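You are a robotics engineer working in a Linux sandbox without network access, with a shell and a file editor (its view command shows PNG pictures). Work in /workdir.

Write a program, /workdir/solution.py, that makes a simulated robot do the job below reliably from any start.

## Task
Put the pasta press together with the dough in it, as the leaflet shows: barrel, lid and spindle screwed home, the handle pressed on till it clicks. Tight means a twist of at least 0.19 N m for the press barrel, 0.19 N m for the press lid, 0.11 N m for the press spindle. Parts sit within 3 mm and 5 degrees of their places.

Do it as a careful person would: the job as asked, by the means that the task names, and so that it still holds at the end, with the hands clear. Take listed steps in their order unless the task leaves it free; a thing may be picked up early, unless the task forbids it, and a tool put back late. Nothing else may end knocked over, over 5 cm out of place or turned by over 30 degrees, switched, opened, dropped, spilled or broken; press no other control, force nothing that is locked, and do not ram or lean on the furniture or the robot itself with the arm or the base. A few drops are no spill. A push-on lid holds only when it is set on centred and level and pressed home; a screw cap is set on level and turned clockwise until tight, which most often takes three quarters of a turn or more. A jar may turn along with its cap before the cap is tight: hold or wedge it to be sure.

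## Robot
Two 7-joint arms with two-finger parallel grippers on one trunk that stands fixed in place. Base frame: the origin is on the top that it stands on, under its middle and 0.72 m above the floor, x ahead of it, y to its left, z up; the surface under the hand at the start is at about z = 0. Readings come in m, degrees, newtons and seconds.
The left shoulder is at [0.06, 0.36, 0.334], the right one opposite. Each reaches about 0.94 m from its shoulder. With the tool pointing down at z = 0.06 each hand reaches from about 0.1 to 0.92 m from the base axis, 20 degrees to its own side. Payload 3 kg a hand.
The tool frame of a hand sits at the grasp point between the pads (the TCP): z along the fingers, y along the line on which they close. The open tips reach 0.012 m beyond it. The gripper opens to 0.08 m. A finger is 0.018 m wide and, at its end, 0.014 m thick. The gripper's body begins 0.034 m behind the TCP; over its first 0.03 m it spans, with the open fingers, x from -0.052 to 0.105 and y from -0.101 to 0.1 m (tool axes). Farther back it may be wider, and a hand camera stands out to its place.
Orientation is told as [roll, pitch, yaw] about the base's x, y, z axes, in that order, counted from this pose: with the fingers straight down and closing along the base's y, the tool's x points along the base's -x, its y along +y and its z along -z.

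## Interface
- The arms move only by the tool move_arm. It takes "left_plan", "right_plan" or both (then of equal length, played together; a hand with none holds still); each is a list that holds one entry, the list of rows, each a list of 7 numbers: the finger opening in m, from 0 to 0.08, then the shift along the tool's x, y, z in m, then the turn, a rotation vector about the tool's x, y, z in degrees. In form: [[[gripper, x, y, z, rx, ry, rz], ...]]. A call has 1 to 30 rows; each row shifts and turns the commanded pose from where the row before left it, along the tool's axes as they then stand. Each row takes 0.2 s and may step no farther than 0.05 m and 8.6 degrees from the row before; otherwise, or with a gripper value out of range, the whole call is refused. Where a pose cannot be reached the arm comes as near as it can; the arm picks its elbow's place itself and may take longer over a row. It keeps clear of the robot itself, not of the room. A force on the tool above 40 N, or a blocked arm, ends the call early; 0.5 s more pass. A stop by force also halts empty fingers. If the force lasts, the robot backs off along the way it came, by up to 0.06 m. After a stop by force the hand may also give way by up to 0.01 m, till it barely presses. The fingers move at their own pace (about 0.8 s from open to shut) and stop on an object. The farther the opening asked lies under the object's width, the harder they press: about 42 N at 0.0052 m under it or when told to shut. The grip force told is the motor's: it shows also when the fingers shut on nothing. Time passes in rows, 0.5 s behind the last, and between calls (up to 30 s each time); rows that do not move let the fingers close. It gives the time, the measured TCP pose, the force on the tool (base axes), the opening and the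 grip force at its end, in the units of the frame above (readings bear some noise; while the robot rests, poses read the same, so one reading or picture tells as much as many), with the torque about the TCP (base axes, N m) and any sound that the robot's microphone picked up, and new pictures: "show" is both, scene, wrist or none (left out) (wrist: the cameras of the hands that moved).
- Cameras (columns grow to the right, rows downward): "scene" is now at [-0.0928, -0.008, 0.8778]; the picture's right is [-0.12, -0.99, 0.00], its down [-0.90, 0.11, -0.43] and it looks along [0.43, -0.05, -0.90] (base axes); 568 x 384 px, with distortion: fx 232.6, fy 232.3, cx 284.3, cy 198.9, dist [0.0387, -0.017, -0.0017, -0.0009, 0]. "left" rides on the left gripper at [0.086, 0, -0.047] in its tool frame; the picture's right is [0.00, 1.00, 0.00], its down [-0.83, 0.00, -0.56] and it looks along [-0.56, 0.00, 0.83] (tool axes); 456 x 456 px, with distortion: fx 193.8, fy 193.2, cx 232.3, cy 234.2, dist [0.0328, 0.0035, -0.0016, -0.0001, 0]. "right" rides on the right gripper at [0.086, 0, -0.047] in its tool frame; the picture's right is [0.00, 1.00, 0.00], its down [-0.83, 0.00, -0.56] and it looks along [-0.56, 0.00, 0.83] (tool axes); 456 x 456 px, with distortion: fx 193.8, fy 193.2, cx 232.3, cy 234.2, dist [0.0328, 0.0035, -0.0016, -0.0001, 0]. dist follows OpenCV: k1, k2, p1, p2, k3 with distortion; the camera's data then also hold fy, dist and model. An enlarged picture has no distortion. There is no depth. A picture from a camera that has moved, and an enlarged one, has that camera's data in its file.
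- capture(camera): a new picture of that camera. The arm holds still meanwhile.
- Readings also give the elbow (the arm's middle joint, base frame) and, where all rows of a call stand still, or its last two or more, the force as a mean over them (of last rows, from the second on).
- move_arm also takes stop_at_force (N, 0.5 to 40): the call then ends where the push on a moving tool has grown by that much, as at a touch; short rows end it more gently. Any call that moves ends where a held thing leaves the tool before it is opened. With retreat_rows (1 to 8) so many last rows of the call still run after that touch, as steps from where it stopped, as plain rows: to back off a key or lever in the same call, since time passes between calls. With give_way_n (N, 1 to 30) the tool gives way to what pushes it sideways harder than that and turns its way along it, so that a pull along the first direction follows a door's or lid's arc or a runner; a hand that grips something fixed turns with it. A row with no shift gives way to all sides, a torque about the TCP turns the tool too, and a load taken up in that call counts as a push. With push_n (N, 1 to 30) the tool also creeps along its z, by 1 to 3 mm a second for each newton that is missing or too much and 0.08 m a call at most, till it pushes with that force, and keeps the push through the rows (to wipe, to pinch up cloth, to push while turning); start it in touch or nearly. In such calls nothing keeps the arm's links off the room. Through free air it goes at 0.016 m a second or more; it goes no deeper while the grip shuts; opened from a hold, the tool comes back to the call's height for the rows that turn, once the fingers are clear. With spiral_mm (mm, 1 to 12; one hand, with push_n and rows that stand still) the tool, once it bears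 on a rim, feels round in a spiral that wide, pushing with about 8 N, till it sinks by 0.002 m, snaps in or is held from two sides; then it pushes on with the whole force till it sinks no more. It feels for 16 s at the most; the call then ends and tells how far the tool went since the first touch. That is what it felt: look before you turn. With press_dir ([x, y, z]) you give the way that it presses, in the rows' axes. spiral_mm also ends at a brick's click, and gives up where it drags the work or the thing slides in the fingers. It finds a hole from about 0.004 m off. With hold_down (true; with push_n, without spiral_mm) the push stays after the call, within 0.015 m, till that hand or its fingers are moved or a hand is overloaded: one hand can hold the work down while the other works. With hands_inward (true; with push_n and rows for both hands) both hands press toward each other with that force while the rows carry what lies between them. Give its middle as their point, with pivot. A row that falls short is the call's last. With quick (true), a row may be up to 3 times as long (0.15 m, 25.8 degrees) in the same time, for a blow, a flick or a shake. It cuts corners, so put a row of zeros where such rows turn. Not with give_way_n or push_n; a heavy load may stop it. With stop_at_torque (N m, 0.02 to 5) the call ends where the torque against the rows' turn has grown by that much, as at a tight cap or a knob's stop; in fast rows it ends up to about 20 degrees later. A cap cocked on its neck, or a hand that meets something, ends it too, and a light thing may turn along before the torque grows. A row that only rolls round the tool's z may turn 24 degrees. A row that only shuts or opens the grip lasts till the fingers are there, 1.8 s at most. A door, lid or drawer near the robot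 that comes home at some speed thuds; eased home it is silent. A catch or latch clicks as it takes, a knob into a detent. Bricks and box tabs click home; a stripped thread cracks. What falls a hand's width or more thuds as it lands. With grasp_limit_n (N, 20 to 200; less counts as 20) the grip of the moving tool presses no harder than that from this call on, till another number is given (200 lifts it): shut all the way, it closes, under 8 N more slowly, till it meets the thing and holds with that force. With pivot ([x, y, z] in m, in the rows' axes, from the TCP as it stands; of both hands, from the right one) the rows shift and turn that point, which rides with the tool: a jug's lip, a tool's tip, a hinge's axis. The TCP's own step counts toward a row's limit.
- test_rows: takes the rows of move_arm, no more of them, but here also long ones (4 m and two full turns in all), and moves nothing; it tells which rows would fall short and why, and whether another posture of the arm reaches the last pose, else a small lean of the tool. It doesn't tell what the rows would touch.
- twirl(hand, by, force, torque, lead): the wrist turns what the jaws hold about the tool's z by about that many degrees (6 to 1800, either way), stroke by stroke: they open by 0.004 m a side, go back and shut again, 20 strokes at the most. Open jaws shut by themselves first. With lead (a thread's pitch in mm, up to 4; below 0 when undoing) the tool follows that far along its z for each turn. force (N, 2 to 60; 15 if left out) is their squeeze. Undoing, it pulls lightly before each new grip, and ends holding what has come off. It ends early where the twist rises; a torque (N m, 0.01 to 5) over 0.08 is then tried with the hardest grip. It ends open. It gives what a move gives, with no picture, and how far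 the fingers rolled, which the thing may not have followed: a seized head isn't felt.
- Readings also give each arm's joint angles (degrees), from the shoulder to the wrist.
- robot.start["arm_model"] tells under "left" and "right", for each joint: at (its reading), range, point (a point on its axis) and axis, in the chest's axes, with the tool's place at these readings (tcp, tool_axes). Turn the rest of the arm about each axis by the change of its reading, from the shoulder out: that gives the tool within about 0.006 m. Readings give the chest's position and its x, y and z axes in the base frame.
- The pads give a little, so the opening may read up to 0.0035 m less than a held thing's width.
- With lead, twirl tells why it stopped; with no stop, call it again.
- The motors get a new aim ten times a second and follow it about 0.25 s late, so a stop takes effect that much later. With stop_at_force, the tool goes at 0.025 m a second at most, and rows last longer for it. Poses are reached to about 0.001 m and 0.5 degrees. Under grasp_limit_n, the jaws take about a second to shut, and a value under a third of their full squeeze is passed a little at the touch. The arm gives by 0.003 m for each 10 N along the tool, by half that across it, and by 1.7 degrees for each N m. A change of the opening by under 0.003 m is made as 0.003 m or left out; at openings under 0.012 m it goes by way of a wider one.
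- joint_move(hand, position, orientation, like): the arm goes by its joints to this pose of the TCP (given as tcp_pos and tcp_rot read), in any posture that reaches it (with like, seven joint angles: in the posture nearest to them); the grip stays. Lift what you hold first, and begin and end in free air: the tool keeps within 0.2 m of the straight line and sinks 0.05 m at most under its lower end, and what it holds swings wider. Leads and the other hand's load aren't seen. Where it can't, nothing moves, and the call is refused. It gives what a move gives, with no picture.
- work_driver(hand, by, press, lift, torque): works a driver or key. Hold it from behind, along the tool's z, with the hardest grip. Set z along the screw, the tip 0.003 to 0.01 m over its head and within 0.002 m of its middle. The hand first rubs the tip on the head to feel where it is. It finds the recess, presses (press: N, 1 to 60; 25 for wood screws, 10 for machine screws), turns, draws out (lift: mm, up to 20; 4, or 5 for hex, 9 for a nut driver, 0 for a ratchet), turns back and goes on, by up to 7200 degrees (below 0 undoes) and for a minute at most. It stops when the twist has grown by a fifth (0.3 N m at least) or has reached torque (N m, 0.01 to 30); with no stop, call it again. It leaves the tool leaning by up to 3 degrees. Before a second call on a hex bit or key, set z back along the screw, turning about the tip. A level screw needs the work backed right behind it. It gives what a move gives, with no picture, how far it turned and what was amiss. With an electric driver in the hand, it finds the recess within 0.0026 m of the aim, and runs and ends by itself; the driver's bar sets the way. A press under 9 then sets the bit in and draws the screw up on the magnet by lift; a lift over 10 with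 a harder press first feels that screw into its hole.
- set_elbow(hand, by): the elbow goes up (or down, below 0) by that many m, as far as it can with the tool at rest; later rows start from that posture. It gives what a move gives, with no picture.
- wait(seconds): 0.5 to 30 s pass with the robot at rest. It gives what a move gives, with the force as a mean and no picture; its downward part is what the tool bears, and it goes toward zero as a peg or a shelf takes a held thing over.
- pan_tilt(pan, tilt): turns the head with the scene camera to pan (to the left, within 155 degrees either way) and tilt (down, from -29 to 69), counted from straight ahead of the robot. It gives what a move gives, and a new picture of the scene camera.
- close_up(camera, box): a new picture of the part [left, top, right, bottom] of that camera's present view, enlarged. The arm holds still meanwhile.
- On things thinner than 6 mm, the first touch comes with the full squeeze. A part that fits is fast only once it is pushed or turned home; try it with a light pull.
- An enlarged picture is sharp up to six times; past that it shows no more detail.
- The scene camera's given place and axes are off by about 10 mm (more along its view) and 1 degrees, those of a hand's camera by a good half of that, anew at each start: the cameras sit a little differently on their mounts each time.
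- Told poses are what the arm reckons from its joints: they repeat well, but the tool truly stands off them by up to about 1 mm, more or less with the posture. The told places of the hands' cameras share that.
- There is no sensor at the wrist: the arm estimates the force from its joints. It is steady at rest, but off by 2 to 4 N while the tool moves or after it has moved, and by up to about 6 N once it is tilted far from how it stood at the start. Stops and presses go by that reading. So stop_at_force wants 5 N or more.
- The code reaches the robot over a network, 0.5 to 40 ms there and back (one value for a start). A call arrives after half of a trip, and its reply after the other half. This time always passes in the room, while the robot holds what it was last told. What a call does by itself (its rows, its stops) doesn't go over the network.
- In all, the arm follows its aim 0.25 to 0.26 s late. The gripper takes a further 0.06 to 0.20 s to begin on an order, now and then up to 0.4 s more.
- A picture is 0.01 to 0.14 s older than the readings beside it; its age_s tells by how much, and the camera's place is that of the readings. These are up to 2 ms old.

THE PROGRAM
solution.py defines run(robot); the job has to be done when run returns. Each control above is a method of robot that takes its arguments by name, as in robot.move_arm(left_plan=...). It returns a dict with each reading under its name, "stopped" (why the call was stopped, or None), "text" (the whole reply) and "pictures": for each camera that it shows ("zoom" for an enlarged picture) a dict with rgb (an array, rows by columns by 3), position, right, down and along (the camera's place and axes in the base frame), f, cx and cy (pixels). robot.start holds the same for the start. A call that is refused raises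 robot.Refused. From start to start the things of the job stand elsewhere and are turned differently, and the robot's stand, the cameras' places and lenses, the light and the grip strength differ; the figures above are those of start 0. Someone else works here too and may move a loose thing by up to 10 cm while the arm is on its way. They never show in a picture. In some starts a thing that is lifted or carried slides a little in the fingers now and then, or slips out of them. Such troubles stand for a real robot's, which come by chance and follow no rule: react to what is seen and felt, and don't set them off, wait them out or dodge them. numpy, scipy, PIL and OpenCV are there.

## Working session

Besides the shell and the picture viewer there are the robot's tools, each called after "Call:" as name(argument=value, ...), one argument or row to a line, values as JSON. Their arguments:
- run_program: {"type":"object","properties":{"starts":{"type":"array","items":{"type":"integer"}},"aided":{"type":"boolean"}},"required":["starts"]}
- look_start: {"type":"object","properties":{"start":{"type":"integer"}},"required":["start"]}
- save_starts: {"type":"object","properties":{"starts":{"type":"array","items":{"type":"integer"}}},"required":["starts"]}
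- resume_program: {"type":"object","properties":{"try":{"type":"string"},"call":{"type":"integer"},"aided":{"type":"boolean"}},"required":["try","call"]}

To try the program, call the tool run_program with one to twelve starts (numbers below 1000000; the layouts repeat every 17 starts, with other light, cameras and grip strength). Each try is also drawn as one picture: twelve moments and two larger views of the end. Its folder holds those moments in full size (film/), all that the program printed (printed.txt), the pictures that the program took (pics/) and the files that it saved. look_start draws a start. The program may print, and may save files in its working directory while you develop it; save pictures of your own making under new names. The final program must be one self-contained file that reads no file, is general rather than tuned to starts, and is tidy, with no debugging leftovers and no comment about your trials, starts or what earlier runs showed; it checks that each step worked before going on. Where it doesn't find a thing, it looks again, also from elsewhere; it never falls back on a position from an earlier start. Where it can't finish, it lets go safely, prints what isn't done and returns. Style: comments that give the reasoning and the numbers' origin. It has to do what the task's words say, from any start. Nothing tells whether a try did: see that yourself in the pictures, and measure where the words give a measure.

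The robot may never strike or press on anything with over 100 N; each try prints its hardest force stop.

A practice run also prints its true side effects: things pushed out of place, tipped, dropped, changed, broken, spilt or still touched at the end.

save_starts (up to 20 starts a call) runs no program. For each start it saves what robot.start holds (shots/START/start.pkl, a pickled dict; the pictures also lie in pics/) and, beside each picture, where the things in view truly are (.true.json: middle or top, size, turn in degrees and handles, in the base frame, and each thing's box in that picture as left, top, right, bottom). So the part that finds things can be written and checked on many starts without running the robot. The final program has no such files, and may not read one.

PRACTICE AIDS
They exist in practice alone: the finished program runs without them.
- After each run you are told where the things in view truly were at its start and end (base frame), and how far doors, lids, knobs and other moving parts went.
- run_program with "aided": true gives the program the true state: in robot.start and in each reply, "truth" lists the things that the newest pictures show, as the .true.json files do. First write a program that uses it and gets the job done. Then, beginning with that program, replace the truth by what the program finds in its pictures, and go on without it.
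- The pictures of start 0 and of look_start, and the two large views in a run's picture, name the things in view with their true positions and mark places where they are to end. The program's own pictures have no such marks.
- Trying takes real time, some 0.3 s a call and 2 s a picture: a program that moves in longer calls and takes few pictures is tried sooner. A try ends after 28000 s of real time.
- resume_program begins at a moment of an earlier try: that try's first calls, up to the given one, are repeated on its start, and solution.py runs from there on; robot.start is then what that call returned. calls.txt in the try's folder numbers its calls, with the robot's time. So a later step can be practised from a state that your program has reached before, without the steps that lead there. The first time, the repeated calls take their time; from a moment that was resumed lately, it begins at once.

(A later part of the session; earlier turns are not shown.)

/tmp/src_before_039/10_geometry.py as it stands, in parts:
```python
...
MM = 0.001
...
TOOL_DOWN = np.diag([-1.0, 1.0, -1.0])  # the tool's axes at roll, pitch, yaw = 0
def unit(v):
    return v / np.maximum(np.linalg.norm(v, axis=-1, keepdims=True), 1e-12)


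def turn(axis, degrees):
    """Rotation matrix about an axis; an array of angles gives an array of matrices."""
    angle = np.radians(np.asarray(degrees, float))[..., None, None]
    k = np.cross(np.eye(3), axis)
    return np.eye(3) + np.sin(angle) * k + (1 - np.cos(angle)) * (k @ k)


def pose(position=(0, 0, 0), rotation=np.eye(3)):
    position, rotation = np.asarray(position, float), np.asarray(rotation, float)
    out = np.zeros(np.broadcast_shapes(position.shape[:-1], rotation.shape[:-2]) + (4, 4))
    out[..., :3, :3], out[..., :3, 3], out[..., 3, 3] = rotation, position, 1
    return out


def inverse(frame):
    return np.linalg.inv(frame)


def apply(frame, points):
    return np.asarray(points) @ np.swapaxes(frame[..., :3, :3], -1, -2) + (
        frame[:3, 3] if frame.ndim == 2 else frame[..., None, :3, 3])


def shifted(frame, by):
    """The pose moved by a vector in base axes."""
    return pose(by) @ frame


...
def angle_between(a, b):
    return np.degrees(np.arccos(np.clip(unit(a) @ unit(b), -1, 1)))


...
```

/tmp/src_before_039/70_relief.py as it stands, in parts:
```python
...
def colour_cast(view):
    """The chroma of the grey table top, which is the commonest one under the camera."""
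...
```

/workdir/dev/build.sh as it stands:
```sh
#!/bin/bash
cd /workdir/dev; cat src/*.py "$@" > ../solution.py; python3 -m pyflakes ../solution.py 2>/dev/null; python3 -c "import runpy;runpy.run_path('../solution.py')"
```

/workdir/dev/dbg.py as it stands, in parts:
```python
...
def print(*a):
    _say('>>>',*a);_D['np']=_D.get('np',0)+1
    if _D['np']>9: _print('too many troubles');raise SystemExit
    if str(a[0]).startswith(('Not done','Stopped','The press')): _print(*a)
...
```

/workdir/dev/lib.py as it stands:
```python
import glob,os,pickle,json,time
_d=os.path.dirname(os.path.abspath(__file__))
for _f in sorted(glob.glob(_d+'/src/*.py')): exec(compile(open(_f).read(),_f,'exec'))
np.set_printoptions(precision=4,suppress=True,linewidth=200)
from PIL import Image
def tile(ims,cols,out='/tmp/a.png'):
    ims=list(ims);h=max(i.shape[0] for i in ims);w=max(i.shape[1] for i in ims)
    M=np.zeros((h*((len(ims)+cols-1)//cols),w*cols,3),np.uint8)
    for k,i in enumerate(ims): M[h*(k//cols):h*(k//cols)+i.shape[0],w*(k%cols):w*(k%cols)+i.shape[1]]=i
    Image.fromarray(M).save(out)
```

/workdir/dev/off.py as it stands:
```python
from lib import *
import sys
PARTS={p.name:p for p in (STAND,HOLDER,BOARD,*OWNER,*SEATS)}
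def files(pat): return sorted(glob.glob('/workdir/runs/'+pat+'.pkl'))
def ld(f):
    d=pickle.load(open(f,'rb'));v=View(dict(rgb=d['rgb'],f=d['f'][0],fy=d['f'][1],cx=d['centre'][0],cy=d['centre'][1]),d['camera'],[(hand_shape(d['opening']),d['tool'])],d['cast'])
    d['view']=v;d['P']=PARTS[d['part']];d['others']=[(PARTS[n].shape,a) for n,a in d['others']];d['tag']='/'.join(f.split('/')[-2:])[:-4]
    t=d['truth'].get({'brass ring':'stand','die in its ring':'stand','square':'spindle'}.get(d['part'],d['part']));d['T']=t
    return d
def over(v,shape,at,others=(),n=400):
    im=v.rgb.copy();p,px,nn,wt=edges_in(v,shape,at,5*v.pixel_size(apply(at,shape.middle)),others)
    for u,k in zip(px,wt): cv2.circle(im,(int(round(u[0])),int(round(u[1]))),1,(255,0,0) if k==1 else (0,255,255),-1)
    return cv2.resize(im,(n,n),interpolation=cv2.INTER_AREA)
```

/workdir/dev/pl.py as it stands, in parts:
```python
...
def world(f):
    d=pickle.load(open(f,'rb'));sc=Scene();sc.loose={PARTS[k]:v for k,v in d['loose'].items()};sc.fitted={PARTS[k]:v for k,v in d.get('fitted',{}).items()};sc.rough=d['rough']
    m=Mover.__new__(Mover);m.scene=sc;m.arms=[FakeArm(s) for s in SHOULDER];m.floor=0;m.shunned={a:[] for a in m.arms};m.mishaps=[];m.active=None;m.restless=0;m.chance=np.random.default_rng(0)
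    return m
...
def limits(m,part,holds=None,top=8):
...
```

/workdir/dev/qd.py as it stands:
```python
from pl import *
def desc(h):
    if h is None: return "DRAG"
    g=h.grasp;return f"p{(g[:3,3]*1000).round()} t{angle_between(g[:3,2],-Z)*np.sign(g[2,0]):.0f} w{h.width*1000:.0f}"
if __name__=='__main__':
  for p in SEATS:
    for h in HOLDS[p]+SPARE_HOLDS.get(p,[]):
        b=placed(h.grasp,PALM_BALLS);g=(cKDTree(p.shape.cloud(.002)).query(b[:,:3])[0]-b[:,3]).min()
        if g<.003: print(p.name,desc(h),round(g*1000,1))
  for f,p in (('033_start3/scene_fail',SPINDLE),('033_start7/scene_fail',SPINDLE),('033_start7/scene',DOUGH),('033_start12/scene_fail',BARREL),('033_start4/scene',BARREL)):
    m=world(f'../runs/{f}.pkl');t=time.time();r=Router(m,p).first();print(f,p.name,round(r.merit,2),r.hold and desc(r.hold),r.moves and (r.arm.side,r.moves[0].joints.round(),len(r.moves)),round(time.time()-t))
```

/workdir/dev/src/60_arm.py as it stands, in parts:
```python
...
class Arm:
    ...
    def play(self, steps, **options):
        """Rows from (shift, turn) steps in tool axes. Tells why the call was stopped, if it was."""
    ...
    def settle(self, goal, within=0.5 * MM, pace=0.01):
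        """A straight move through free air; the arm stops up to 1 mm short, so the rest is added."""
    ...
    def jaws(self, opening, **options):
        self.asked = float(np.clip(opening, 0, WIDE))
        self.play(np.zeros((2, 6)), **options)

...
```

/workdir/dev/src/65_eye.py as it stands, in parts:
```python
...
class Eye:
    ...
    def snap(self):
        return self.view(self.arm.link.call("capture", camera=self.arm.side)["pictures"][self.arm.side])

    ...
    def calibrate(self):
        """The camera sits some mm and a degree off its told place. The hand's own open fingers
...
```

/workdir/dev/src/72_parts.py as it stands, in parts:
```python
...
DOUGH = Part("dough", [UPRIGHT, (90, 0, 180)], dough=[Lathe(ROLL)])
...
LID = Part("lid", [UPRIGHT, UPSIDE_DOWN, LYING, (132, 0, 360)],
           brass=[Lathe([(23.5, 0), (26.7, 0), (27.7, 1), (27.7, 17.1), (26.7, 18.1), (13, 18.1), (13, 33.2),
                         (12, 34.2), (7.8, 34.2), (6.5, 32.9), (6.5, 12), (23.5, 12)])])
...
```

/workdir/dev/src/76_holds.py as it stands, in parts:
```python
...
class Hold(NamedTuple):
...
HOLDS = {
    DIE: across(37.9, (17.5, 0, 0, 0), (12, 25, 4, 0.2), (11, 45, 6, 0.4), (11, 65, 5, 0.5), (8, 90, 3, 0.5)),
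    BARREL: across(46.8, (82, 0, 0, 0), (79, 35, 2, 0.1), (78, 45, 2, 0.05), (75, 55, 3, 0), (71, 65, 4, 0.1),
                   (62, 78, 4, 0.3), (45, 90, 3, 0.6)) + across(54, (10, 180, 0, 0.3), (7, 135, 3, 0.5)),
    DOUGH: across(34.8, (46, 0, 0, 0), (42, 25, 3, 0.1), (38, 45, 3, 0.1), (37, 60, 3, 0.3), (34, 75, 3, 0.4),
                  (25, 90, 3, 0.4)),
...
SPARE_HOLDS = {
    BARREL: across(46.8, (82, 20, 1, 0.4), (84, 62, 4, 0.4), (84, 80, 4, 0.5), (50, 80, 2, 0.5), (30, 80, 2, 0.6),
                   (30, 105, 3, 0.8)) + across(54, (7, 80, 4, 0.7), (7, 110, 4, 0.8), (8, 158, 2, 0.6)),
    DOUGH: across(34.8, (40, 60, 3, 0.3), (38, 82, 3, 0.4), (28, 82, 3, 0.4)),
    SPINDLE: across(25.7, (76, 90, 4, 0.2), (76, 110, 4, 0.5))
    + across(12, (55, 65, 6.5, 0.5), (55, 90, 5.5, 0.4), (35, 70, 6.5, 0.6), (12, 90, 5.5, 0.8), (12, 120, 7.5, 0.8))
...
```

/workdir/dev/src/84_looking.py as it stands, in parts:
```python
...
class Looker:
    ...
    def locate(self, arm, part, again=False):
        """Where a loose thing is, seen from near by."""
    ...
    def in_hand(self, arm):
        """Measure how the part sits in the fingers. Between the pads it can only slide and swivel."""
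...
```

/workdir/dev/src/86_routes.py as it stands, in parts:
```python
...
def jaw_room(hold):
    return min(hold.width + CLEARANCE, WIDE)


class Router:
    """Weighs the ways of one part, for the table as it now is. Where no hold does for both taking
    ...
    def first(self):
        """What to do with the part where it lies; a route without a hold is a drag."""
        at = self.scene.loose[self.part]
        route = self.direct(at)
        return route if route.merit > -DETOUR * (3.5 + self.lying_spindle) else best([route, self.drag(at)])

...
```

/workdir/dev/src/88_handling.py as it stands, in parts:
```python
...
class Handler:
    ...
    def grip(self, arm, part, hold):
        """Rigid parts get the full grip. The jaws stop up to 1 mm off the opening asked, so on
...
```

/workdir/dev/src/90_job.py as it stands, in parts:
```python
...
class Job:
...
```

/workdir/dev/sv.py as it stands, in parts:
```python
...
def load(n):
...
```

View /tmp/a.png

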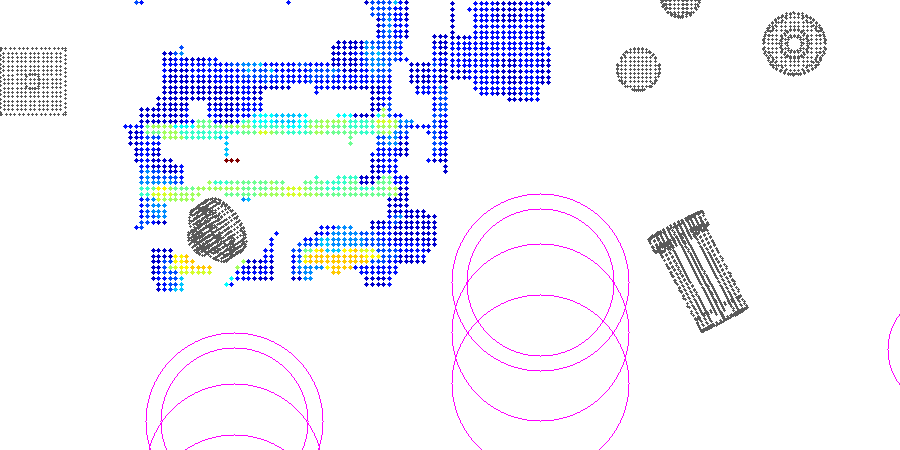

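```bash
cd /workdir/dev; cat > q.py <<'E'
from qd import *
p=LID
m=world(f'../runs/036_start0/scene_fail.pkl');at=m.scene.loose[p]
H=[Hold(pose((0,0.0247,h*MM),turn(Y,t)@TOOL_DOWN),0.006,1.0) for h,t in ((-2,180),(-2,150),(-2,-150),(-1,130),(-1,-130))]
limits(m,p,H,10)
SPARE_HOLDS[LID]=H
r=Router(m,p).first();print(r.merit,desc(r.hold))
E
timeout 570 ./py q.py
```

```text
-inf DRAG
```

```bash
cd /workdir/dev; ./build.sh dbg.py
```

```text
(no output)
```

Call:
run_program(
  starts=[2,3,4,5,6,9,10,12,13,14,15,16],
  aided=true,
)

```text
start 2: the program ran to its end; ended at 971 s after 550 calls; force stops 0; side effects: none; picture: runs/039_start2/film.png
truly, at the start (base frame, m): pasta press stand middle [0.385, -0.088, 0.055], turned -3.0 degrees; bronze pasta die middle [0.247, -0.211, 0.008], turned 175.0 degrees; pasta dough middle [0.272, 0.025, 0.025], turned 173.0 degrees; press piston middle [0.161, -0.266, 0.013], turned -140.0 degrees; press barrel middle [0.182, -0.027, 0.026], turned 180.0 degrees; press lid middle [0.258, -0.29, 0.017], turned -119.0 degrees; press spindle middle [0.425, -0.228, 0.01], turned 174.0 degrees; press handle middle [0.1, -0.173, 0.01], turned 18.0 degrees; pasta press leaflet middle [0.635, -0.105, 0.118], turned -87.0 degrees; dough board middle [0.42, 0.06, 0.005], turned -86.0 degrees; spindle holder middle [0.36, -0.28, 0.018], turned -90.0 degrees; drying rod middle [0.345, 0.169, 0.017], turned -90.0 degrees; drying rod middle [0.35, 0.209, 0.017], turned -90.0 degrees; drying rod middle [0.348, 0.249, 0.017], turned -90.0 degrees; notched rail middle [0.322, -0.49, 0.036], turned -90.0 degrees; drip pan middle [0.428, -0.49, 0.013], turned -90.0 degrees
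truly, at the end (base frame, m): pasta press stand middle [0.385, -0.088, 0.055], turned -4.0 degrees; pasta dough middle [0.382, -0.086, 0.143], turned 163.0 degrees; press piston middle [0.386, -0.088, 0.181], turned 126.0 degrees; press barrel middle [0.385, -0.088, 0.148], turned 83.0 degrees; press lid middle [0.385, -0.088, 0.201], turned -92.0 degrees; press spindle middle [0.385, -0.088, 0.241], turned -26.0 degrees; press handle middle [0.385, -0.088, 0.286], turned 154.0 degrees
The press is together.

start 3: the program ran to its end; ended at 1012 s after 466 calls; force stops 0; side effects: none; picture: runs/039_start3/film.png
truly, at the start (base frame, m): pasta press stand middle [0.353, 0.007, 0.055], turned -93.0 degrees; bronze pasta die middle [0.27, -0.211, 0.008], turned 174.0 degrees; pasta dough middle [0.471, 0.093, 0.025], turned -87.0 degrees; press piston middle [0.229, 0.083, 0.013], turned 67.0 degrees; press barrel middle [0.108, 0.083, 0.026], turned -52.0 degrees; press lid middle [0.199, -0.219, 0.017], turned -75.0 degrees; press spindle middle [0.453, -0.055, 0.016], turned -36.0 degrees; press handle middle [0.14, -0.064, 0.01], turned 8.0 degrees; drying rod middle [0.35, 0.309, 0.017], turned -90.0 degrees; drying rod middle [0.348, 0.349, 0.017], turned -90.0 degrees; drying rod middle [0.355, 0.389, 0.017], turned -90.0 degrees; drying rod middle [0.345, 0.269, 0.017], turned -90.0 degrees; rod rest middle [0.35, 0.388, 0.01], turned -90.0 degrees; drying rod middle [0.351, 0.429, 0.017], turned -90.0 degrees; drying rod middle [0.346, 0.469, 0.017], turned -90.0 degrees; dough board middle [0.42, 0.16, 0.005], turned -86.0 degrees
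truly, at the end (base frame, m): pasta press stand middle [0.353, 0.007, 0.055], turned -94.0 degrees; pasta dough middle [0.351, 0.008, 0.143], turned -90.0 degrees; press piston middle [0.353, 0.007, 0.181], turned 48.0 degrees; press barrel middle [0.353, 0.007, 0.148], turned -119.0 degrees; press lid middle [0.353, 0.007, 0.201], turned 161.0 degrees; press spindle middle [0.353, 0.007, 0.241], turned 96.0 degrees; press handle middle [0.353, 0.007, 0.286], turned 94.0 degrees
The press is together.

start 4: the program ran to its end; ended at 891 s after 440 calls; force stops 0; side effects: none; picture: runs/039_start4/film.png
truly, at the start (base frame, m): pasta press stand middle [0.315, 0.084, 0.055], turned -90.0 degrees; bronze pasta die middle [0.191, 0.17, 0.008], turned 145.0 degrees; pasta dough middle [0.473, 0.118, 0.025], turned 101.0 degrees; press piston middle [0.449, -0.029, 0.013], turned 153.0 degrees; press barrel middle [0.143, 0.071, 0.026], turned 123.0 degrees; press lid middle [0.265, 0.278, 0.017], turned -47.0 degrees; press spindle middle [0.471, -0.112, 0.011], turned 49.0 degrees; press handle middle [0.231, -0.092, 0.01], turned -61.0 degrees; dough board middle [0.42, 0.26, 0.005], turned -86.0 degrees; pasta press leaflet middle [0.657, 0.092, 0.118], turned -91.0 degrees; drying rod middle [0.345, 0.369, 0.017], turned -90.0 degrees; drip pan middle [0.428, -0.29, 0.013], turned -90.0 degrees; drying rod middle [0.35, 0.409, 0.017], turned -90.0 degrees; drying rod middle [0.348, 0.449, 0.017], turned -90.0 degrees; notched rail middle [0.322, -0.29, 0.036], turned -90.0 degrees; drying rod middle [0.355, 0.489, 0.017], turned -90.0 degrees
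truly, at the end (base frame, m): pasta press stand middle [0.315, 0.084, 0.055], turned -91.0 degrees; bronze pasta die middle [0.315, 0.084, 0.11], turned 118.0 degrees; pasta dough middle [0.317, 0.083, 0.143], turned 119.0 degrees; press barrel middle [0.315, 0.084, 0.148], turned -19.0 degrees; press lid middle [0.315, 0.084, 0.201], turned -48.0 degrees; press spindle middle [0.315, 0.084, 0.241], turned -101.0 degrees; press handle middle [0.315, 0.084, 0.286], turned -14.0 degrees
The press is together.

start 5: the program ran to its end; ended at 906 s after 499 calls; force stops 0; side effects: none; picture: runs/039_start5/film.png
truly, at the start (base frame, m): pasta press stand middle [0.401, -0.011, 0.055], turned -153.0 degrees; bronze pasta die middle [0.172, 0.139, 0.008], turned -144.0 degrees; pasta dough middle [0.302, 0.203, 0.025], turned -61.0 degrees; press piston middle [0.135, -0.092, 0.013], turned 92.0 degrees; press barrel middle [0.159, 0.02, 0.026], turned 1.0 degrees; press lid middle [0.063, -0.133, 0.017], turned -94.0 degrees; press spindle middle [0.256, 0.092, 0.011], turned 142.0 degrees; press handle middle [0.25, -0.063, 0.01], turned 93.0 degrees; pasta press leaflet middle [0.647, 0.005, 0.118], turned -91.0 degrees; drying rod middle [0.355, 0.389, 0.017], turned -90.0 degrees; drying rod middle [0.351, 0.429, 0.017], turned -90.0 degrees; drying rod middle [0.346, 0.469, 0.017], turned -90.0 degrees; drying rod middle [0.353, 0.509, 0.017], turned -90.0 degrees; drying rod middle [0.348, 0.349, 0.017], turned -90.0 degrees; rod rest middle [0.35, 0.388, 0.01], turned -90.0 degrees; drying rod middle [0.35, 0.309, 0.017], turned -90.0 degrees
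truly, at the end (base frame, m): pasta press stand middle [0.401, -0.011, 0.055], turned -153.0 degrees; bronze pasta die middle [0.401, -0.012, 0.11], turned -148.0 degrees; pasta dough middle [0.4, -0.01, 0.143], turned -64.0 degrees; press piston middle [0.402, -0.011, 0.181], turned 89.0 degrees; press barrel middle [0.401, -0.011, 0.148], turned 61.0 degrees; press lid middle [0.401, -0.011, 0.201], turned -99.0 degrees; press spindle middle [0.401, -0.011, 0.241], turned -8.0 degrees; press handle middle [0.401, -0.011, 0.286], turned 172.0 degrees
The press is together.

start 6: the program ran to its end; ended at 1106 s after 568 calls; force stops 0; side effects: none; picture: runs/039_start6/film.png
truly, at the start (base frame, m): pasta press stand middle [0.407, -0.504, 0.055], turned 7.0 degrees; bronze pasta die middle [0.196, -0.362, 0.008], turned -153.0 degrees; pasta dough middle [0.406, -0.378, 0.017], turned -150.0 degrees; press piston middle [0.267, -0.59, 0.013], turned -103.0 degrees; press barrel middle [0.192, -0.278, 0.026], turned 176.0 degrees; press lid middle [0.281, -0.669, 0.017], turned 103.0 degrees; press spindle middle [0.169, -0.625, 0.01], turned -110.0 degrees; press handle middle [0.188, -0.486, 0.01], turned 170.0 degrees; rack handle middle [0.209, -0.78, 0.045], turned 0.0 degrees; rack handle middle [0.209, -0.9, 0.045], turned 0.0 degrees; notched rail middle [0.267, -0.84, 0.036], turned -90.0 degrees; drying rod middle [0.355, -0.061, 0.017], turned -90.0 degrees; drying rod middle [0.351, -0.021, 0.017], turned -90.0 degrees; drying rod middle [0.346, 0.019, 0.017], turned -90.0 degrees; drying rod middle [0.348, -0.101, 0.017], turned -90.0 degrees; drying rod middle [0.353, 0.059, 0.017], turned -90.0 degrees
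truly, at the end (base frame, m): pasta press stand middle [0.406, -0.504, 0.055], turned 6.0 degrees; press barrel middle [0.406, -0.504, 0.148], turned -103.0 degrees; press lid middle [0.406, -0.504, 0.201], turned 154.0 degrees; press spindle middle [0.406, -0.504, 0.241], turned -117.0 degrees; press handle middle [0.406, -0.504, 0.286], turned 63.0 degrees
The press is together.

start 9: the program ran to its end; ended at 947 s after 489 calls; force stops 0; side effects: none; picture: runs/039_start9/film.png
truly, at the start (base frame, m): pasta press stand middle [0.355, -0.122, 0.055], turned -97.0 degrees; bronze pasta die middle [0.116, -0.082, 0.008], turned 179.0 degrees; pasta dough middle [0.504, 0.034, 0.021], turned 79.0 degrees; press piston middle [0.28, 0.048, 0.013], turned 179.0 degrees; press barrel middle [0.189, 0.063, 0.026], turned -3.0 degrees; press lid middle [0.167, -0.241, 0.017], turned -64.0 degrees; press spindle middle [0.226, -0.061, 0.01], turned -148.0 degrees; press handle middle [0.48, -0.131, 0.01], turned -96.0 degrees; pasta press leaflet middle [0.641, -0.155, 0.118], turned -91.0 degrees; spindle holder middle [0.36, -0.28, 0.018], turned -90.0 degrees; drip pan middle [0.428, -0.49, 0.013], turned -90.0 degrees; dough board middle [0.418, 0.03, 0.005], turned -94.0 degrees; drying rod middle [0.35, 0.209, 0.017], turned -90.0 degrees; drying rod middle [0.345, 0.169, 0.017], turned -90.0 degrees; drying rod middle [0.348, 0.249, 0.017], turned -90.0 degrees; notched rail middle [0.322, -0.49, 0.036], turned -90.0 degrees
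truly, at the end (base frame, m): pasta press stand middle [0.355, -0.122, 0.055], turned -98.0 degrees; bronze pasta die middle [0.355, -0.122, 0.11], turned 179.0 degrees; pasta dough middle [0.356, -0.123, 0.143], turned 131.0 degrees; press piston middle [0.354, -0.122, 0.181], turned 158.0 degrees; press barrel middle [0.355, -0.122, 0.148], turned -135.0 degrees; press lid middle [0.355, -0.122, 0.201], turned -162.0 degrees; press spindle middle [0.355, -0.122, 0.241], turned 3.0 degrees; press handle middle [0.355, -0.122, 0.286], turned -87.0 degrees
The press is together.

start 10: the program ran to its end; ended at 888 s after 410 calls; force stops 0; side effects: none; picture: runs/039_start10/film.png
truly, at the start (base frame, m): pasta press stand middle [0.406, -0.051, 0.055], turned -8.0 degrees; bronze pasta die middle [0.205, -0.112, 0.008], turned 55.0 degrees; pasta dough middle [0.141, -0.063, 0.025], turned -74.0 degrees; press piston middle [0.291, 0.192, 0.013], turned 112.0 degrees; press barrel middle [0.15, 0.203, 0.026], turned 144.0 degrees; press lid middle [0.185, -0.219, 0.017], turned 76.0 degrees; press spindle middle [0.284, -0.214, 0.011], turned -22.0 degrees; press handle middle [0.203, 0.079, 0.01], turned 151.0 degrees; pasta press leaflet middle [0.654, -0.004, 0.118], turned -91.0 degrees; drip pan middle [0.428, -0.39, 0.013], turned -90.0 degrees; notched rail middle [0.322, -0.39, 0.036], turned -90.0 degrees; spindle holder middle [0.36, -0.18, 0.018], turned -90.0 degrees; notched rail middle [0.267, -0.39, 0.036], turned -90.0 degrees; rack handle middle [0.209, -0.33, 0.045], turned 0.0 degrees; rail holder middle [0.265, -0.39, 0.01], turned -90.0 degrees; dough board middle [0.42, 0.16, 0.005], turned -86.0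 degrees
truly, at the end (base frame, m): pasta press stand middle [0.406, -0.051, 0.055], turned -9.0 degrees; bronze pasta die middle [0.407, -0.051, 0.11], turned 122.0 degrees; press piston middle [0.406, -0.051, 0.181], turned 90.0 degrees; press barrel middle [0.406, -0.051, 0.148], turned 83.0 degrees; press lid middle [0.406, -0.051, 0.201], turned -37.0 degrees; press spindle middle [0.406, -0.051, 0.241], turned 41.0 degrees; press handle middle [0.406, -0.051, 0.286], turned 133.0 degrees
The press is together.

start 12: the program ran to its end; ended at 536 s after 203 calls; force stops 0; side effects: none; picture: runs/039_start12/film.png
truly, at the start (base frame, m): pasta press stand middle [0.417, 0.072, 0.055], turned -99.0 degrees; bronze pasta die middle [0.25, 0.272, 0.008], turned -176.0 degrees; pasta dough middle [0.314, 0.234, 0.025], turned 91.0 degrees; press piston middle [0.244, -0.106, 0.013], turned -110.0 degrees; press barrel middle [0.07, 0.219, 0.026], turned -153.0 degrees; press lid middle [0.272, 0.133, 0.017], turned 119.0 degrees; press spindle middle [0.272, -0.006, 0.011], turned -28.0 degrees; press handle middle [0.126, -0.022, 0.01], turned -43.0 degrees; skewer rack leaflet middle [0.649, -0.58, 0.118], turned -90.0 degrees; drip pan middle [0.428, -0.29, 0.013], turned -90.0 degrees; drying rod middle [0.355, 0.489, 0.017], turned -90.0 degrees; drying rod middle [0.348, 0.449, 0.017], turned -90.0 degrees; drying rod middle [0.351, 0.529, 0.017], turned -90.0 degrees; drying rod middle [0.35, 0.409, 0.017], turned -90.0 degrees; rod rest middle [0.35, 0.488, 0.01], turned -90.0 degrees; drying rod middle [0.346, 0.569, 0.017], turned -90.0 degrees
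truly, at the end (base frame, m): pasta press stand middle [0.417, 0.072, 0.055], turned -99.0 degrees; bronze pasta die middle [0.417, 0.072, 0.11], turned 70.0 degrees; pasta dough middle [0.314, 0.234, 0.025], turned 91.0 degrees; press piston middle [0.244, -0.106, 0.013], turned -110.0 degrees; press barrel middle [0.07, 0.219, 0.026], turned -153.0 degrees; press lid middle [0.272, 0.133, 0.017], turned 119.0 degrees; press spindle middle [0.272, -0.006, 0.011], turned -28.0 degrees; press handle middle [0.126, -0.022, 0.01], turned -43.0 degrees
truly, parts that move: window sash turns from 0 (shut) to 80 (open) degrees: 0 at the start, 0 to 0 on the way, 0 at the end
too many troubles
too many troubles

start 13: the program ran to its end; ended at 1033 s after 571 calls; force stops 0; side effects: none; picture: runs/039_start13/film.png
truly, at the start (base frame, m): pasta press stand middle [0.354, -0.019, 0.055], turned -91.0 degrees; bronze pasta die middle [0.153, 0.187, 0.008], turned 7.0 degrees; pasta dough middle [0.482, -0.146, 0.025], turned -127.0 degrees; press piston middle [0.235, -0.017, 0.013], turned 66.0 degrees; press barrel middle [0.288, 0.178, 0.026], turned 68.0 degrees; press lid middle [0.182, -0.124, 0.017], turned -110.0 degrees; press spindle middle [0.471, -0.001, 0.01], turned 125.0 degrees; press handle middle [0.136, 0.037, 0.01], turned -62.0 degrees; dough board middle [0.42, 0.16, 0.005], turned -86.0 degrees; drying rod middle [0.345, 0.269, 0.017], turned -90.0 degrees; drying rod middle [0.35, 0.309, 0.017], turned -90.0 degrees; drying rod middle [0.348, 0.349, 0.017], turned -90.0 degrees; drying rod middle [0.355, 0.389, 0.017], turned -90.0 degrees; rod rest middle [0.35, 0.388, 0.01], turned -90.0 degrees; pasta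 press leaflet middle [0.649, -0.01, 0.118], turned -90.0 degrees; drying rod middle [0.351, 0.429, 0.017], turned -90.0 degrees
truly, at the end (base frame, m): pasta press stand middle [0.353, -0.019, 0.055], turned -91.0 degrees; bronze pasta die middle [0.353, -0.019, 0.11], turned -114.0 degrees; press barrel middle [0.353, -0.019, 0.148], turned 29.0 degrees; press lid middle [0.353, -0.019, 0.201], turned 38.0 degrees; press spindle middle [0.353, -0.019, 0.241], turned -62.0 degrees; press handle middle [0.353, -0.019, 0.286], turned 28.0 degrees
The press is together.

start 14: the program ran to its end; ended at 922 s after 480 calls; force stops 0; side effects: none; picture: runs/039_start14/film.png
truly, at the start (base frame, m): pasta press stand middle [0.414, 0.008, 0.055], turned -80.0 degrees; bronze pasta die middle [0.28, 0.12, 0.008], turned -169.0 degrees; pasta dough middle [0.219, 0.194, 0.025], turned 19.0 degrees; press piston middle [0.162, 0.133, 0.013], turned -179.0 degrees; press barrel middle [0.136, -0.059, 0.026], turned 88.0 degrees; press lid middle [0.206, -0.219, 0.017], turned -27.0 degrees; press spindle middle [0.459, -0.209, 0.011], turned -168.0 degrees; press handle middle [0.277, -0.018, 0.01], turned -67.0 degrees; pasta press leaflet middle [0.643, 0.096, 0.118], turned -87.0 degrees; spindle holder middle [0.36, -0.18, 0.018], turned -90.0 degrees; drip pan middle [0.428, -0.39, 0.013], turned -90.0 degrees; notched rail middle [0.322, -0.39, 0.036], turned -90.0 degrees; dough board middle [0.42, 0.16, 0.005], turned -86.0 degrees; notched rail middle [0.267, -0.39, 0.036], turned -90.0 degrees
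truly, at the end (base frame, m): pasta press stand middle [0.413, 0.008, 0.055], turned -82.0 degrees; bronze pasta die middle [0.414, 0.008, 0.11], turned -172.0 degrees; pasta dough middle [0.414, 0.005, 0.143], turned 133.0 degrees; press piston middle [0.414, 0.008, 0.181], turned 172.0 degrees; press barrel middle [0.413, 0.008, 0.148], turned 171.0 degrees; press lid middle [0.413, 0.008, 0.201], turned -169.0 degrees; press spindle middle [0.413, 0.008, 0.241], turned -65.0 degrees; press handle middle [0.413, 0.008, 0.286], turned -61.0 degrees
The press is together.

start 15: the program ran to its end; ended at 1097 s after 592 calls; force stops 0; side effects: none; picture: runs/039_start15/film.png
truly, at the start (base frame, m): pasta press stand middle [0.326, -0.02, 0.055], turned -81.0 degrees; bronze pasta die middle [0.099, 0.044, 0.008], turned 89.0 degrees; pasta dough middle [0.298, 0.134, 0.025], turned 45.0 degrees; press piston middle [0.094, 0.184, 0.013], turned 77.0 degrees; press barrel middle [0.196, 0.143, 0.026], turned 99.0 degrees; press lid middle [0.27, -0.212, 0.017], turned 12.0 degrees; press spindle middle [0.126, -0.178, 0.011], turned 98.0 degrees; press handle middle [0.145, -0.051, 0.01], turned -150.0 degrees; pasta press leaflet middle [0.625, 0.016, 0.118], turned -85.0 degrees; spindle holder middle [0.36, -0.18, 0.018], turned -90.0 degrees; drip pan middle [0.428, -0.39, 0.013], turned -90.0 degrees; dough board middle [0.42, 0.16, 0.005], turned -86.0 degrees; notched rail middle [0.322, -0.39, 0.036], turned -90.0 degrees
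truly, at the end (base frame, m): pasta press stand middle [0.326, -0.02, 0.055], turned -81.0 degrees; press barrel middle [0.326, -0.02, 0.148], turned 21.0 degrees; press lid middle [0.326, -0.02, 0.201], turned 24.0 degrees; press spindle middle [0.326, -0.02, 0.241], turned -37.0 degrees; press handle middle [0.326, -0.02, 0.286], turned -34.0 degrees
The press is together.

start 16: the program ran to its end; ended at 945 s after 490 calls; force stops 0; side effects: none; picture: runs/039_start16/film.png
truly, at the start (base frame, m): pasta press stand middle [0.362, -0.135, 0.055], turned -16.0 degrees; bronze pasta die middle [0.279, 0.091, 0.008], turned 78.0 degrees; pasta dough middle [0.173, 0.096, 0.025], turned -18.0 degrees; press piston middle [0.143, -0.016, 0.013], turned 68.0 degrees; press barrel middle [0.143, -0.123, 0.026], turned 106.0 degrees; press lid middle [0.139, -0.245, 0.017], turned 36.0 degrees; press spindle middle [0.27, 0.019, 0.011], turned 65.0 degrees; press handle middle [0.215, -0.146, 0.01], turned -87.0 degrees; pasta press leaflet middle [0.612, -0.154, 0.118], turned -87.0 degrees; spindle holder middle [0.36, -0.28, 0.018], turned -90.0 degrees; notched rail middle [0.322, -0.49, 0.036], turned -90.0 degrees; drip pan middle [0.428, -0.49, 0.013], turned -90.0 degrees; rack handle middle [0.209, -0.43, 0.045], turned 0.0 degrees; dough board middle [0.42, 0.06, 0.005], turned -86.0 degrees; notched rail middle [0.267, -0.49, 0.036], turned -90.0 degrees; rail holder middle [0.265, -0.49, 0.01], turned -90.0 degrees
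truly, at the end (base frame, m): pasta press stand middle [0.361, -0.135, 0.055], turned -17.0 degrees; press barrel middle [0.361, -0.135, 0.148], turned 59.0 degrees; press lid middle [0.361, -0.135, 0.201], turned -86.0 degrees; press spindle middle [0.361, -0.135, 0.241], turned -138.0 degrees; press handle middle [0.361, -0.135, 0.286], turned -141.0 degrees
The press is together.
```

```bash
cd /workdir/dev; ./sm 39 4; cat > q.py <<'E'
from off import *
for r in sorted(glob.glob('../runs/03[69]_start*')):
    h=sorted(glob.glob(r+'/d*_hand_dough.pkl'));p=sorted(glob.glob(r+'/d*_in_press_dough.pkl'))
    if not p: continue
    H=pickle.load(open(h[-1],'rb'));P=pickle.load(open(p[-1],'rb'))
    ax=np.array(P['truth']['barrel']['centre'])[:2];T=H['tool']
    a=np.array(H['truth']['dough']['centre'])[:2]-ax;b=np.array(P['truth']['dough']['centre'])[:2]-ax
    y=unit(T[:2,1]);x=np.array([y[1],-y[0]])
    print(r[8:],'tilt %.0f'%angle_between(T[:3,2],-Z),'before',(np.array([a@x,a@y])*1000).round(1),'after',(np.array([b@x,b@y])*1000).round(1),P['truth']['dough']['tilt'],'seen',((P['at'][:2,3]-ax)*1000).round(1))
E
timeout 570 ./py q.py
```

```text
== start2 barrel:3.0 lid:3.0 spindle:4.1  0neg [971 c181] END [] 
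[162] die: the die has slipped out of the fingers
[410] dough: the dough has slipped out of the fingers
== start3 barrel:2.9 lid:3.0 spindle:4.1  0neg [1012 c311] END [] 
[142] die: the fingers met something on the way to the die
[709] spindle: the fingers met something on the way to the spindle
== start4 barrel:3.0 lid:3.0 spindle:4.2  0neg [891 c194] END [] 
[605] spindle: the spindle has slipped out of the fingers
== start5 barrel:3.0 lid:3.0 spindle:4.1  0neg [906 c154] END [] 
[171] barrel: the barrel is not where it was
== start6 barrel:3.0 lid:3.0 spindle:4.1  0neg [1106 c292] END [] 
[536] dough: the dough has slipped out of the fingers
[628] piston: the piston has slipped out of the fingers
== start9 barrel:3.0 lid:3.0 spindle:4.1  0neg [947 c175] END [] 
[189] barrel: the barrel is not where it was
== start10 barrel:3.0 lid:3.0 spindle:4.2  0neg [888 c237] END [] 
== start12  0neg [536 c346] END ['barrel', 'dough', 'piston', 'lid', 'spindle', 'handle'] 
[177] barrel: the right arm finds no way
[211] barrel: the left arm finds no way
[250] barrel: the left arm finds no way
[304] barrel: the left arm finds no way
== start13 barrel:3.0 lid:3.0 spindle:4.1  0neg [1034 c222] END [] 
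== start14 barrel:3.1 lid:3.0 spindle:4.1  0neg [922 c195] END [] 
[165] die: the die has slipped out of the fingers
== start15 barrel:3.0 lid:3.0 spindle:4.1  0neg [1097 c256] END [] 
[454] lid: the lid has slipped out of the fingers
[715] spindle: the spindle is not where it was
[833] spindle: cannot make out the spindle in the hand
[838] spindle: cannot make out the spindle in the hand
== start16 barrel:3.0 lid:3.0 spindle:4.1  0neg [945 c192] END [] 
[602] spindle: the spindle has slipped out of the fingers
036_start0 tilt 0 before [-0.9 -0.4] after [1.8 0.9] 0 seen [-0.6  1.2]
036_start1 tilt 24 before [-1.6  1.2] after [1.2 1.6] 0 seen [1.3 0.7]
036_start10 tilt 25 before [-1.1  0.8] after [ 1.3 -1.8] 0 seen [-0.2  1.3]
036_start11 tilt 0 before [-1.   0.3] after [ 1.  -0.3] 0 seen [-1.3 -0.9]
036_start13 tilt 0 before [-1.4 -0.4] after [1.4 0.4] 0 seen [0.1 1.4]
036_start3 tilt 0 before [-0.3  0.9] after [ 0.6 -1.9] 0 seen [ 0.2 -0.4]
036_start7 tilt 84 before [-1.4 -0.4] after [1.  1.7] 180 seen [-0.4 -1. ]
036_start8 tilt 25 before [-1.  0.] after [0. 3.] 0 seen [ 0.3 -3.3]
036_start9 tilt 74 before [0. 0.] after [-2.   0.2] 180 seen [3.1 1.3]
039_start10 tilt 24 before [-1.3  0.5] after [-2.4 -2.1] 0 seen [2.3 2.5]
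039_start13 tilt 0 before [-1.8 -1.3] after [1.  1.7] 0 seen [-0.4  0.7]
039_start14 tilt 25 before [0. 0.] after [1.2 2.9] 0 seen [ 0.7 -1.6]
039_start15 tilt 0 before [-1.4 -0.1] after [ 0.9 -2. ] 0 seen [-0.8  0.8]
039_start16 tilt 25 before [0. 0.] after [ 0.  -2.8] 0 seen [-3.1  2.2]
039_start2 tilt 1 before [-0.9 -0.3] after [1.  3.5] 0 seen [-2.   1.1]
039_start3 tilt 1 before [-0.9 -0.3] after [ 2.2 -0.3] 0 seen [-1.3  2.2]
039_start4 tilt 0 before [-0.5  0.9] after [2.2 0.1] 0 seen [ 1.9 -0.2]
039_start5 tilt 0 before [-0.7 -1.3] after [0.7 1.3] 0 seen [-2.4  1.1]
039_start6 tilt 74 before [-0.8 -0.6] after [1. 2.] 180 seen [-2.1 -1.8]
039_start9 tilt 75 before [-1.   0.1] after [-1.9  1.3] 180 seen [ 1.7 -0.5]
```

```bash
cd /workdir/dev; cat > x5.py <<'E'

def run(robot):
    job=Job(robot);mv,L,H,sc=job.mover,job.looker,job.handler,job.scene;mv.floor=0
    T={t['name']:t for t in robot.start['truth']}
    arm=mv.arms[0];L.calibrate(arm);eye=L.eyes[arm];eye.cast=colour_cast(eye.snap())
    c=np.array(T['pasta dough']['centre']);hold=HOLDS[DOUGH][0];spot=np.array([.42,.16,.01])
    sc.loose[DOUGH]=pose(c-[0,0,.025]);mv.active=arm
    for n in range(15):
        at=sc.loose[DOUGH];tool=pose(at[:3,3])@hold.grasp
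        arm.jaws(jaw_room(hold));arm.settle(shifted(tool,.05*Z),.001,.02)
        at=L.locate(arm,DOUGH)
        if abs(at[2,2])<.9: print('toppled');break
        foot=apply(at,DOUGH.shape.middle)-.025*Z
        if n: print(way,'offset',((foot-before)*1000).round(1))
        tool=pose(foot)@hold.grasp;arm.settle(tool)
        if not H.grip(arm,DOUGH,hold): print('missed');break
        arm.settle(shifted(tool,.03*Z));arm.settle(pose(spot+.045*Z)@hold.grasp,.0003);L.in_hand(arm)
        a=arm.tool@inverse(arm.held.hold.grasp);before=apply(a,DOUGH.shape.middle)-.07*Z;w=arm.opening;arm.held=None
        way=('wide','narrow','mid')[n%3]
        if way=='narrow': arm.jaws(w+.0031);arm.play(np.zeros((3,6)))
        if way=='mid': arm.jaws(w+.0045);arm.play(np.zeros((3,6)))
        way+=' %.4f %.4f tilt %.1f'%(w,arm.opening,angle_between(a[:3,2],Z))
        arm.jaws(jaw_room(hold));sc.loose[DOUGH]=pose(spot)
E
./build.sh x5.py
```

```text
(no output)
```

Call:
run_program(
  starts=[0,17],
  aided=true,
)

```text
start 0: the program crashed; ended at 192 s after 225 calls; force stops 0; side effects: none; picture: runs/040_start0/film.png
truly, at the start (base frame, m): pasta press stand middle [0.389, -0.037, 0.055], turned -11.0 degrees; bronze pasta die middle [0.307, 0.162, 0.008], turned 10.0 degrees; pasta dough middle [0.444, 0.216, 0.025], turned -94.0 degrees; press piston middle [0.247, 0.04, 0.013], turned 76.0 degrees; press barrel middle [0.184, 0.125, 0.026], turned 20.0 degrees; press lid middle [0.218, -0.228, 0.017], turned 100.0 degrees; press spindle middle [0.505, -0.192, 0.011], turned 117.0 degrees; press handle middle [0.179, -0.098, 0.01], turned 156.0 degrees; pasta press leaflet middle [0.643, 0.084, 0.118], turned -92.0 degrees; dough board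 middle [0.42, 0.16, 0.005], turned -86.0 degrees; drying rod middle [0.345, 0.269, 0.017], turned -90.0 degrees; drying rod middle [0.35, 0.309, 0.017], turned -90.0 degrees; spindle holder middle [0.36, -0.18, 0.018], turned -90.0 degrees; drying rod middle [0.348, 0.349, 0.017], turned -90.0 degrees; drying rod middle [0.355, 0.389, 0.017], turned -90.0 degrees; rod rest middle [0.35, 0.388, 0.01], turned -90.0 degrees
truly, at the end (base frame, m): pasta press stand middle [0.389, -0.037, 0.055], turned -11.0 degrees; bronze pasta die middle [0.307, 0.162, 0.008], turned 10.0 degrees; pasta dough middle [0.379, 0.236, 0.017], turned 119.0 degrees; press piston middle [0.247, 0.04, 0.013], turned 76.0 degrees; press barrel middle [0.184, 0.125, 0.026], turned 20.0 degrees; press lid middle [0.218, -0.228, 0.017], turned 100.0 degrees; press spindle middle [0.505, -0.192, 0.011], turned 117.0 degrees; press handle middle [0.179, -0.098, 0.01], turned 156.0 degrees; dough board middle [0.42, 0.159, 0.005], turned -86.0 degrees; drying rod middle [0.345, 0.269, 0.017], turned -90.0 degrees; drying rod middle [0.35, 0.309, 0.017], turned -90.0 degrees; drying rod middle [0.348, 0.349, 0.017], turned -90.0 degrees; pasta press leaflet middle [0.643, 0.084, 0.118], turned -92.0 degrees; drying rod middle [0.355, 0.389, 0.017], turned -90.0 degrees; rod rest middle [0.35, 0.388, 0.01], turned -90.0 degrees; drying rod middle [0.351, 0.429, 0.017], turned -90.0 degrees
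wide 0.0310 0.0310 tilt 0.0 offset [ 0.3 -0.1  0.2]
narrow 0.0313 0.0342 tilt 0.1 offset [ 0.1  0.2 -0.3]
mid 0.0319 0.0368 tilt 0.1 offset [ 0.3 -0.2 -0.4]
wide 0.0310 0.0310 tilt 0.2 offset [ 0.5 -0.8 -0.4]
narrow 0.0310 0.0342 tilt 0.4 offset [ 1.   0.2 -0.5]
mid 0.0302 0.0342 tilt 0.1 offset [ 0.1 -0.5  0.2]
wide 0.0319 0.0319 tilt 0.4 offset [-0.3  1.7 -0.2]
narrow 0.0310 0.0339 tilt 0.2 offset [-0.1 -0.1  0.3]
mid 0.0310 0.0360 tilt 0.3 offset [ 1.8 -0.2  1.1]
wide 0.0313 0.0313 tilt 0.4 offset [0.9 2.1 0.2]
narrow 0.0307 0.0336 tilt 0.1 offset [-0.3 -0.7 -1. ]
Traceback (most recent call last):
  File "solution.py", line 2415, in run
    at=L.locate(arm,DOUGH)
  File "solution.py", line 1694, in locate
    raise Lost(part, spot, f"the {part.name} is not where it was")
<run_path>.Lost: the dough is not where it was

start 17: the program ran to its end; ended at 260 s after 293 calls; force stops 0; side effects: none; picture: runs/040_start17/film.png
truly, at the start (base frame, m): pasta press stand middle [0.389, -0.037, 0.055], turned -11.0 degrees; bronze pasta die middle [0.307, 0.162, 0.008], turned 10.0 degrees; pasta dough middle [0.444, 0.216, 0.025], turned -94.0 degrees; press piston middle [0.247, 0.04, 0.013], turned 76.0 degrees; press barrel middle [0.184, 0.125, 0.026], turned 20.0 degrees; press lid middle [0.218, -0.228, 0.017], turned 100.0 degrees; press spindle middle [0.505, -0.192, 0.011], turned 117.0 degrees; press handle middle [0.179, -0.098, 0.01], turned 156.0 degrees; pasta press leaflet middle [0.643, 0.084, 0.118], turned -92.0 degrees; dough board middle [0.42, 0.16, 0.005], turned -86.0 degrees; drying rod middle [0.345, 0.269, 0.017], turned -90.0 degrees; drying rod middle [0.35, 0.309, 0.017], turned -90.0 degrees; drying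 rod middle [0.348, 0.349, 0.017], turned -90.0 degrees; drying rod middle [0.355, 0.389, 0.017], turned -90.0 degrees; rod rest middle [0.35, 0.388, 0.01], turned -90.0 degrees; drip pan middle [0.428, -0.39, 0.013], turned -90.0 degrees
truly, at the end (base frame, m): pasta press stand middle [0.389, -0.037, 0.055], turned -11.0 degrees; bronze pasta die middle [0.307, 0.162, 0.008], turned 10.0 degrees; pasta dough middle [0.419, 0.16, 0.035], turned -97.0 degrees; press piston middle [0.247, 0.04, 0.013], turned 76.0 degrees; press barrel middle [0.184, 0.125, 0.026], turned 20.0 degrees; press lid middle [0.218, -0.228, 0.017], turned 100.0 degrees; press spindle middle [0.505, -0.192, 0.011], turned 117.0 degrees; press handle middle [0.179, -0.098, 0.01], turned 156.0 degrees; dough board middle [0.42, 0.16, 0.005], turned -86.0 degrees; drying rod middle [0.345, 0.269, 0.017], turned -90.0 degrees; drying rod middle [0.35, 0.309, 0.017], turned -90.0 degrees; drying rod middle [0.348, 0.349, 0.017], turned -90.0 degrees; pasta press leaflet middle [0.643, 0.084, 0.118], turned -92.0 degrees; drying rod middle [0.355, 0.389, 0.017], turned -90.0 degrees; rod rest middle [0.35, 0.388, 0.01], turned -90.0 degrees; drying rod middle [0.351, 0.429, 0.017], turned -90.0 degrees
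wide 0.0307 0.0307 tilt 0.1 offset [0.2 0.  0.1]
narrow 0.0323 0.0352 tilt 0.1 offset [ 1.1  0.1 -0.4]
mid 0.0318 0.0367 tilt 0.2 offset [-0.   0.6 -2.3]
wide 0.0323 0.0323 tilt 0.8 offset [-0.5  0.6 -1.7]
narrow 0.0315 0.0345 tilt 0.3 offset [-0.5  0.1 -0.9]
mid 0.0319 0.0360 tilt 0.5 offset [-1.4  0.  -0.4]
wide 0.0307 0.0307 tilt 0.3 offset [ 0.3  0.2 -1.8]
narrow 0.0318 0.0348 tilt 0.1 offset [ 0.3  0.1 -0.5]
mid 0.0323 0.0372 tilt 0.1 offset [-0.1  0.1 -0.5]
wide 0.0318 0.0318 tilt 0.3 offset [-0.3  0.1 -1.4]
narrow 0.0323 0.0352 tilt 0.4 offset [-0.5  0.1 -1.5]
mid 0.0316 0.0357 tilt 0.3 offset [ 0.2  0.2 -0.9]
wide 0.0323 0.0323 tilt 0.2 offset [-0.3  0.1  0. ]
narrow 0.0310 0.0340 tilt 0.3 offset [ 0.4  0.5 -1.4]
```

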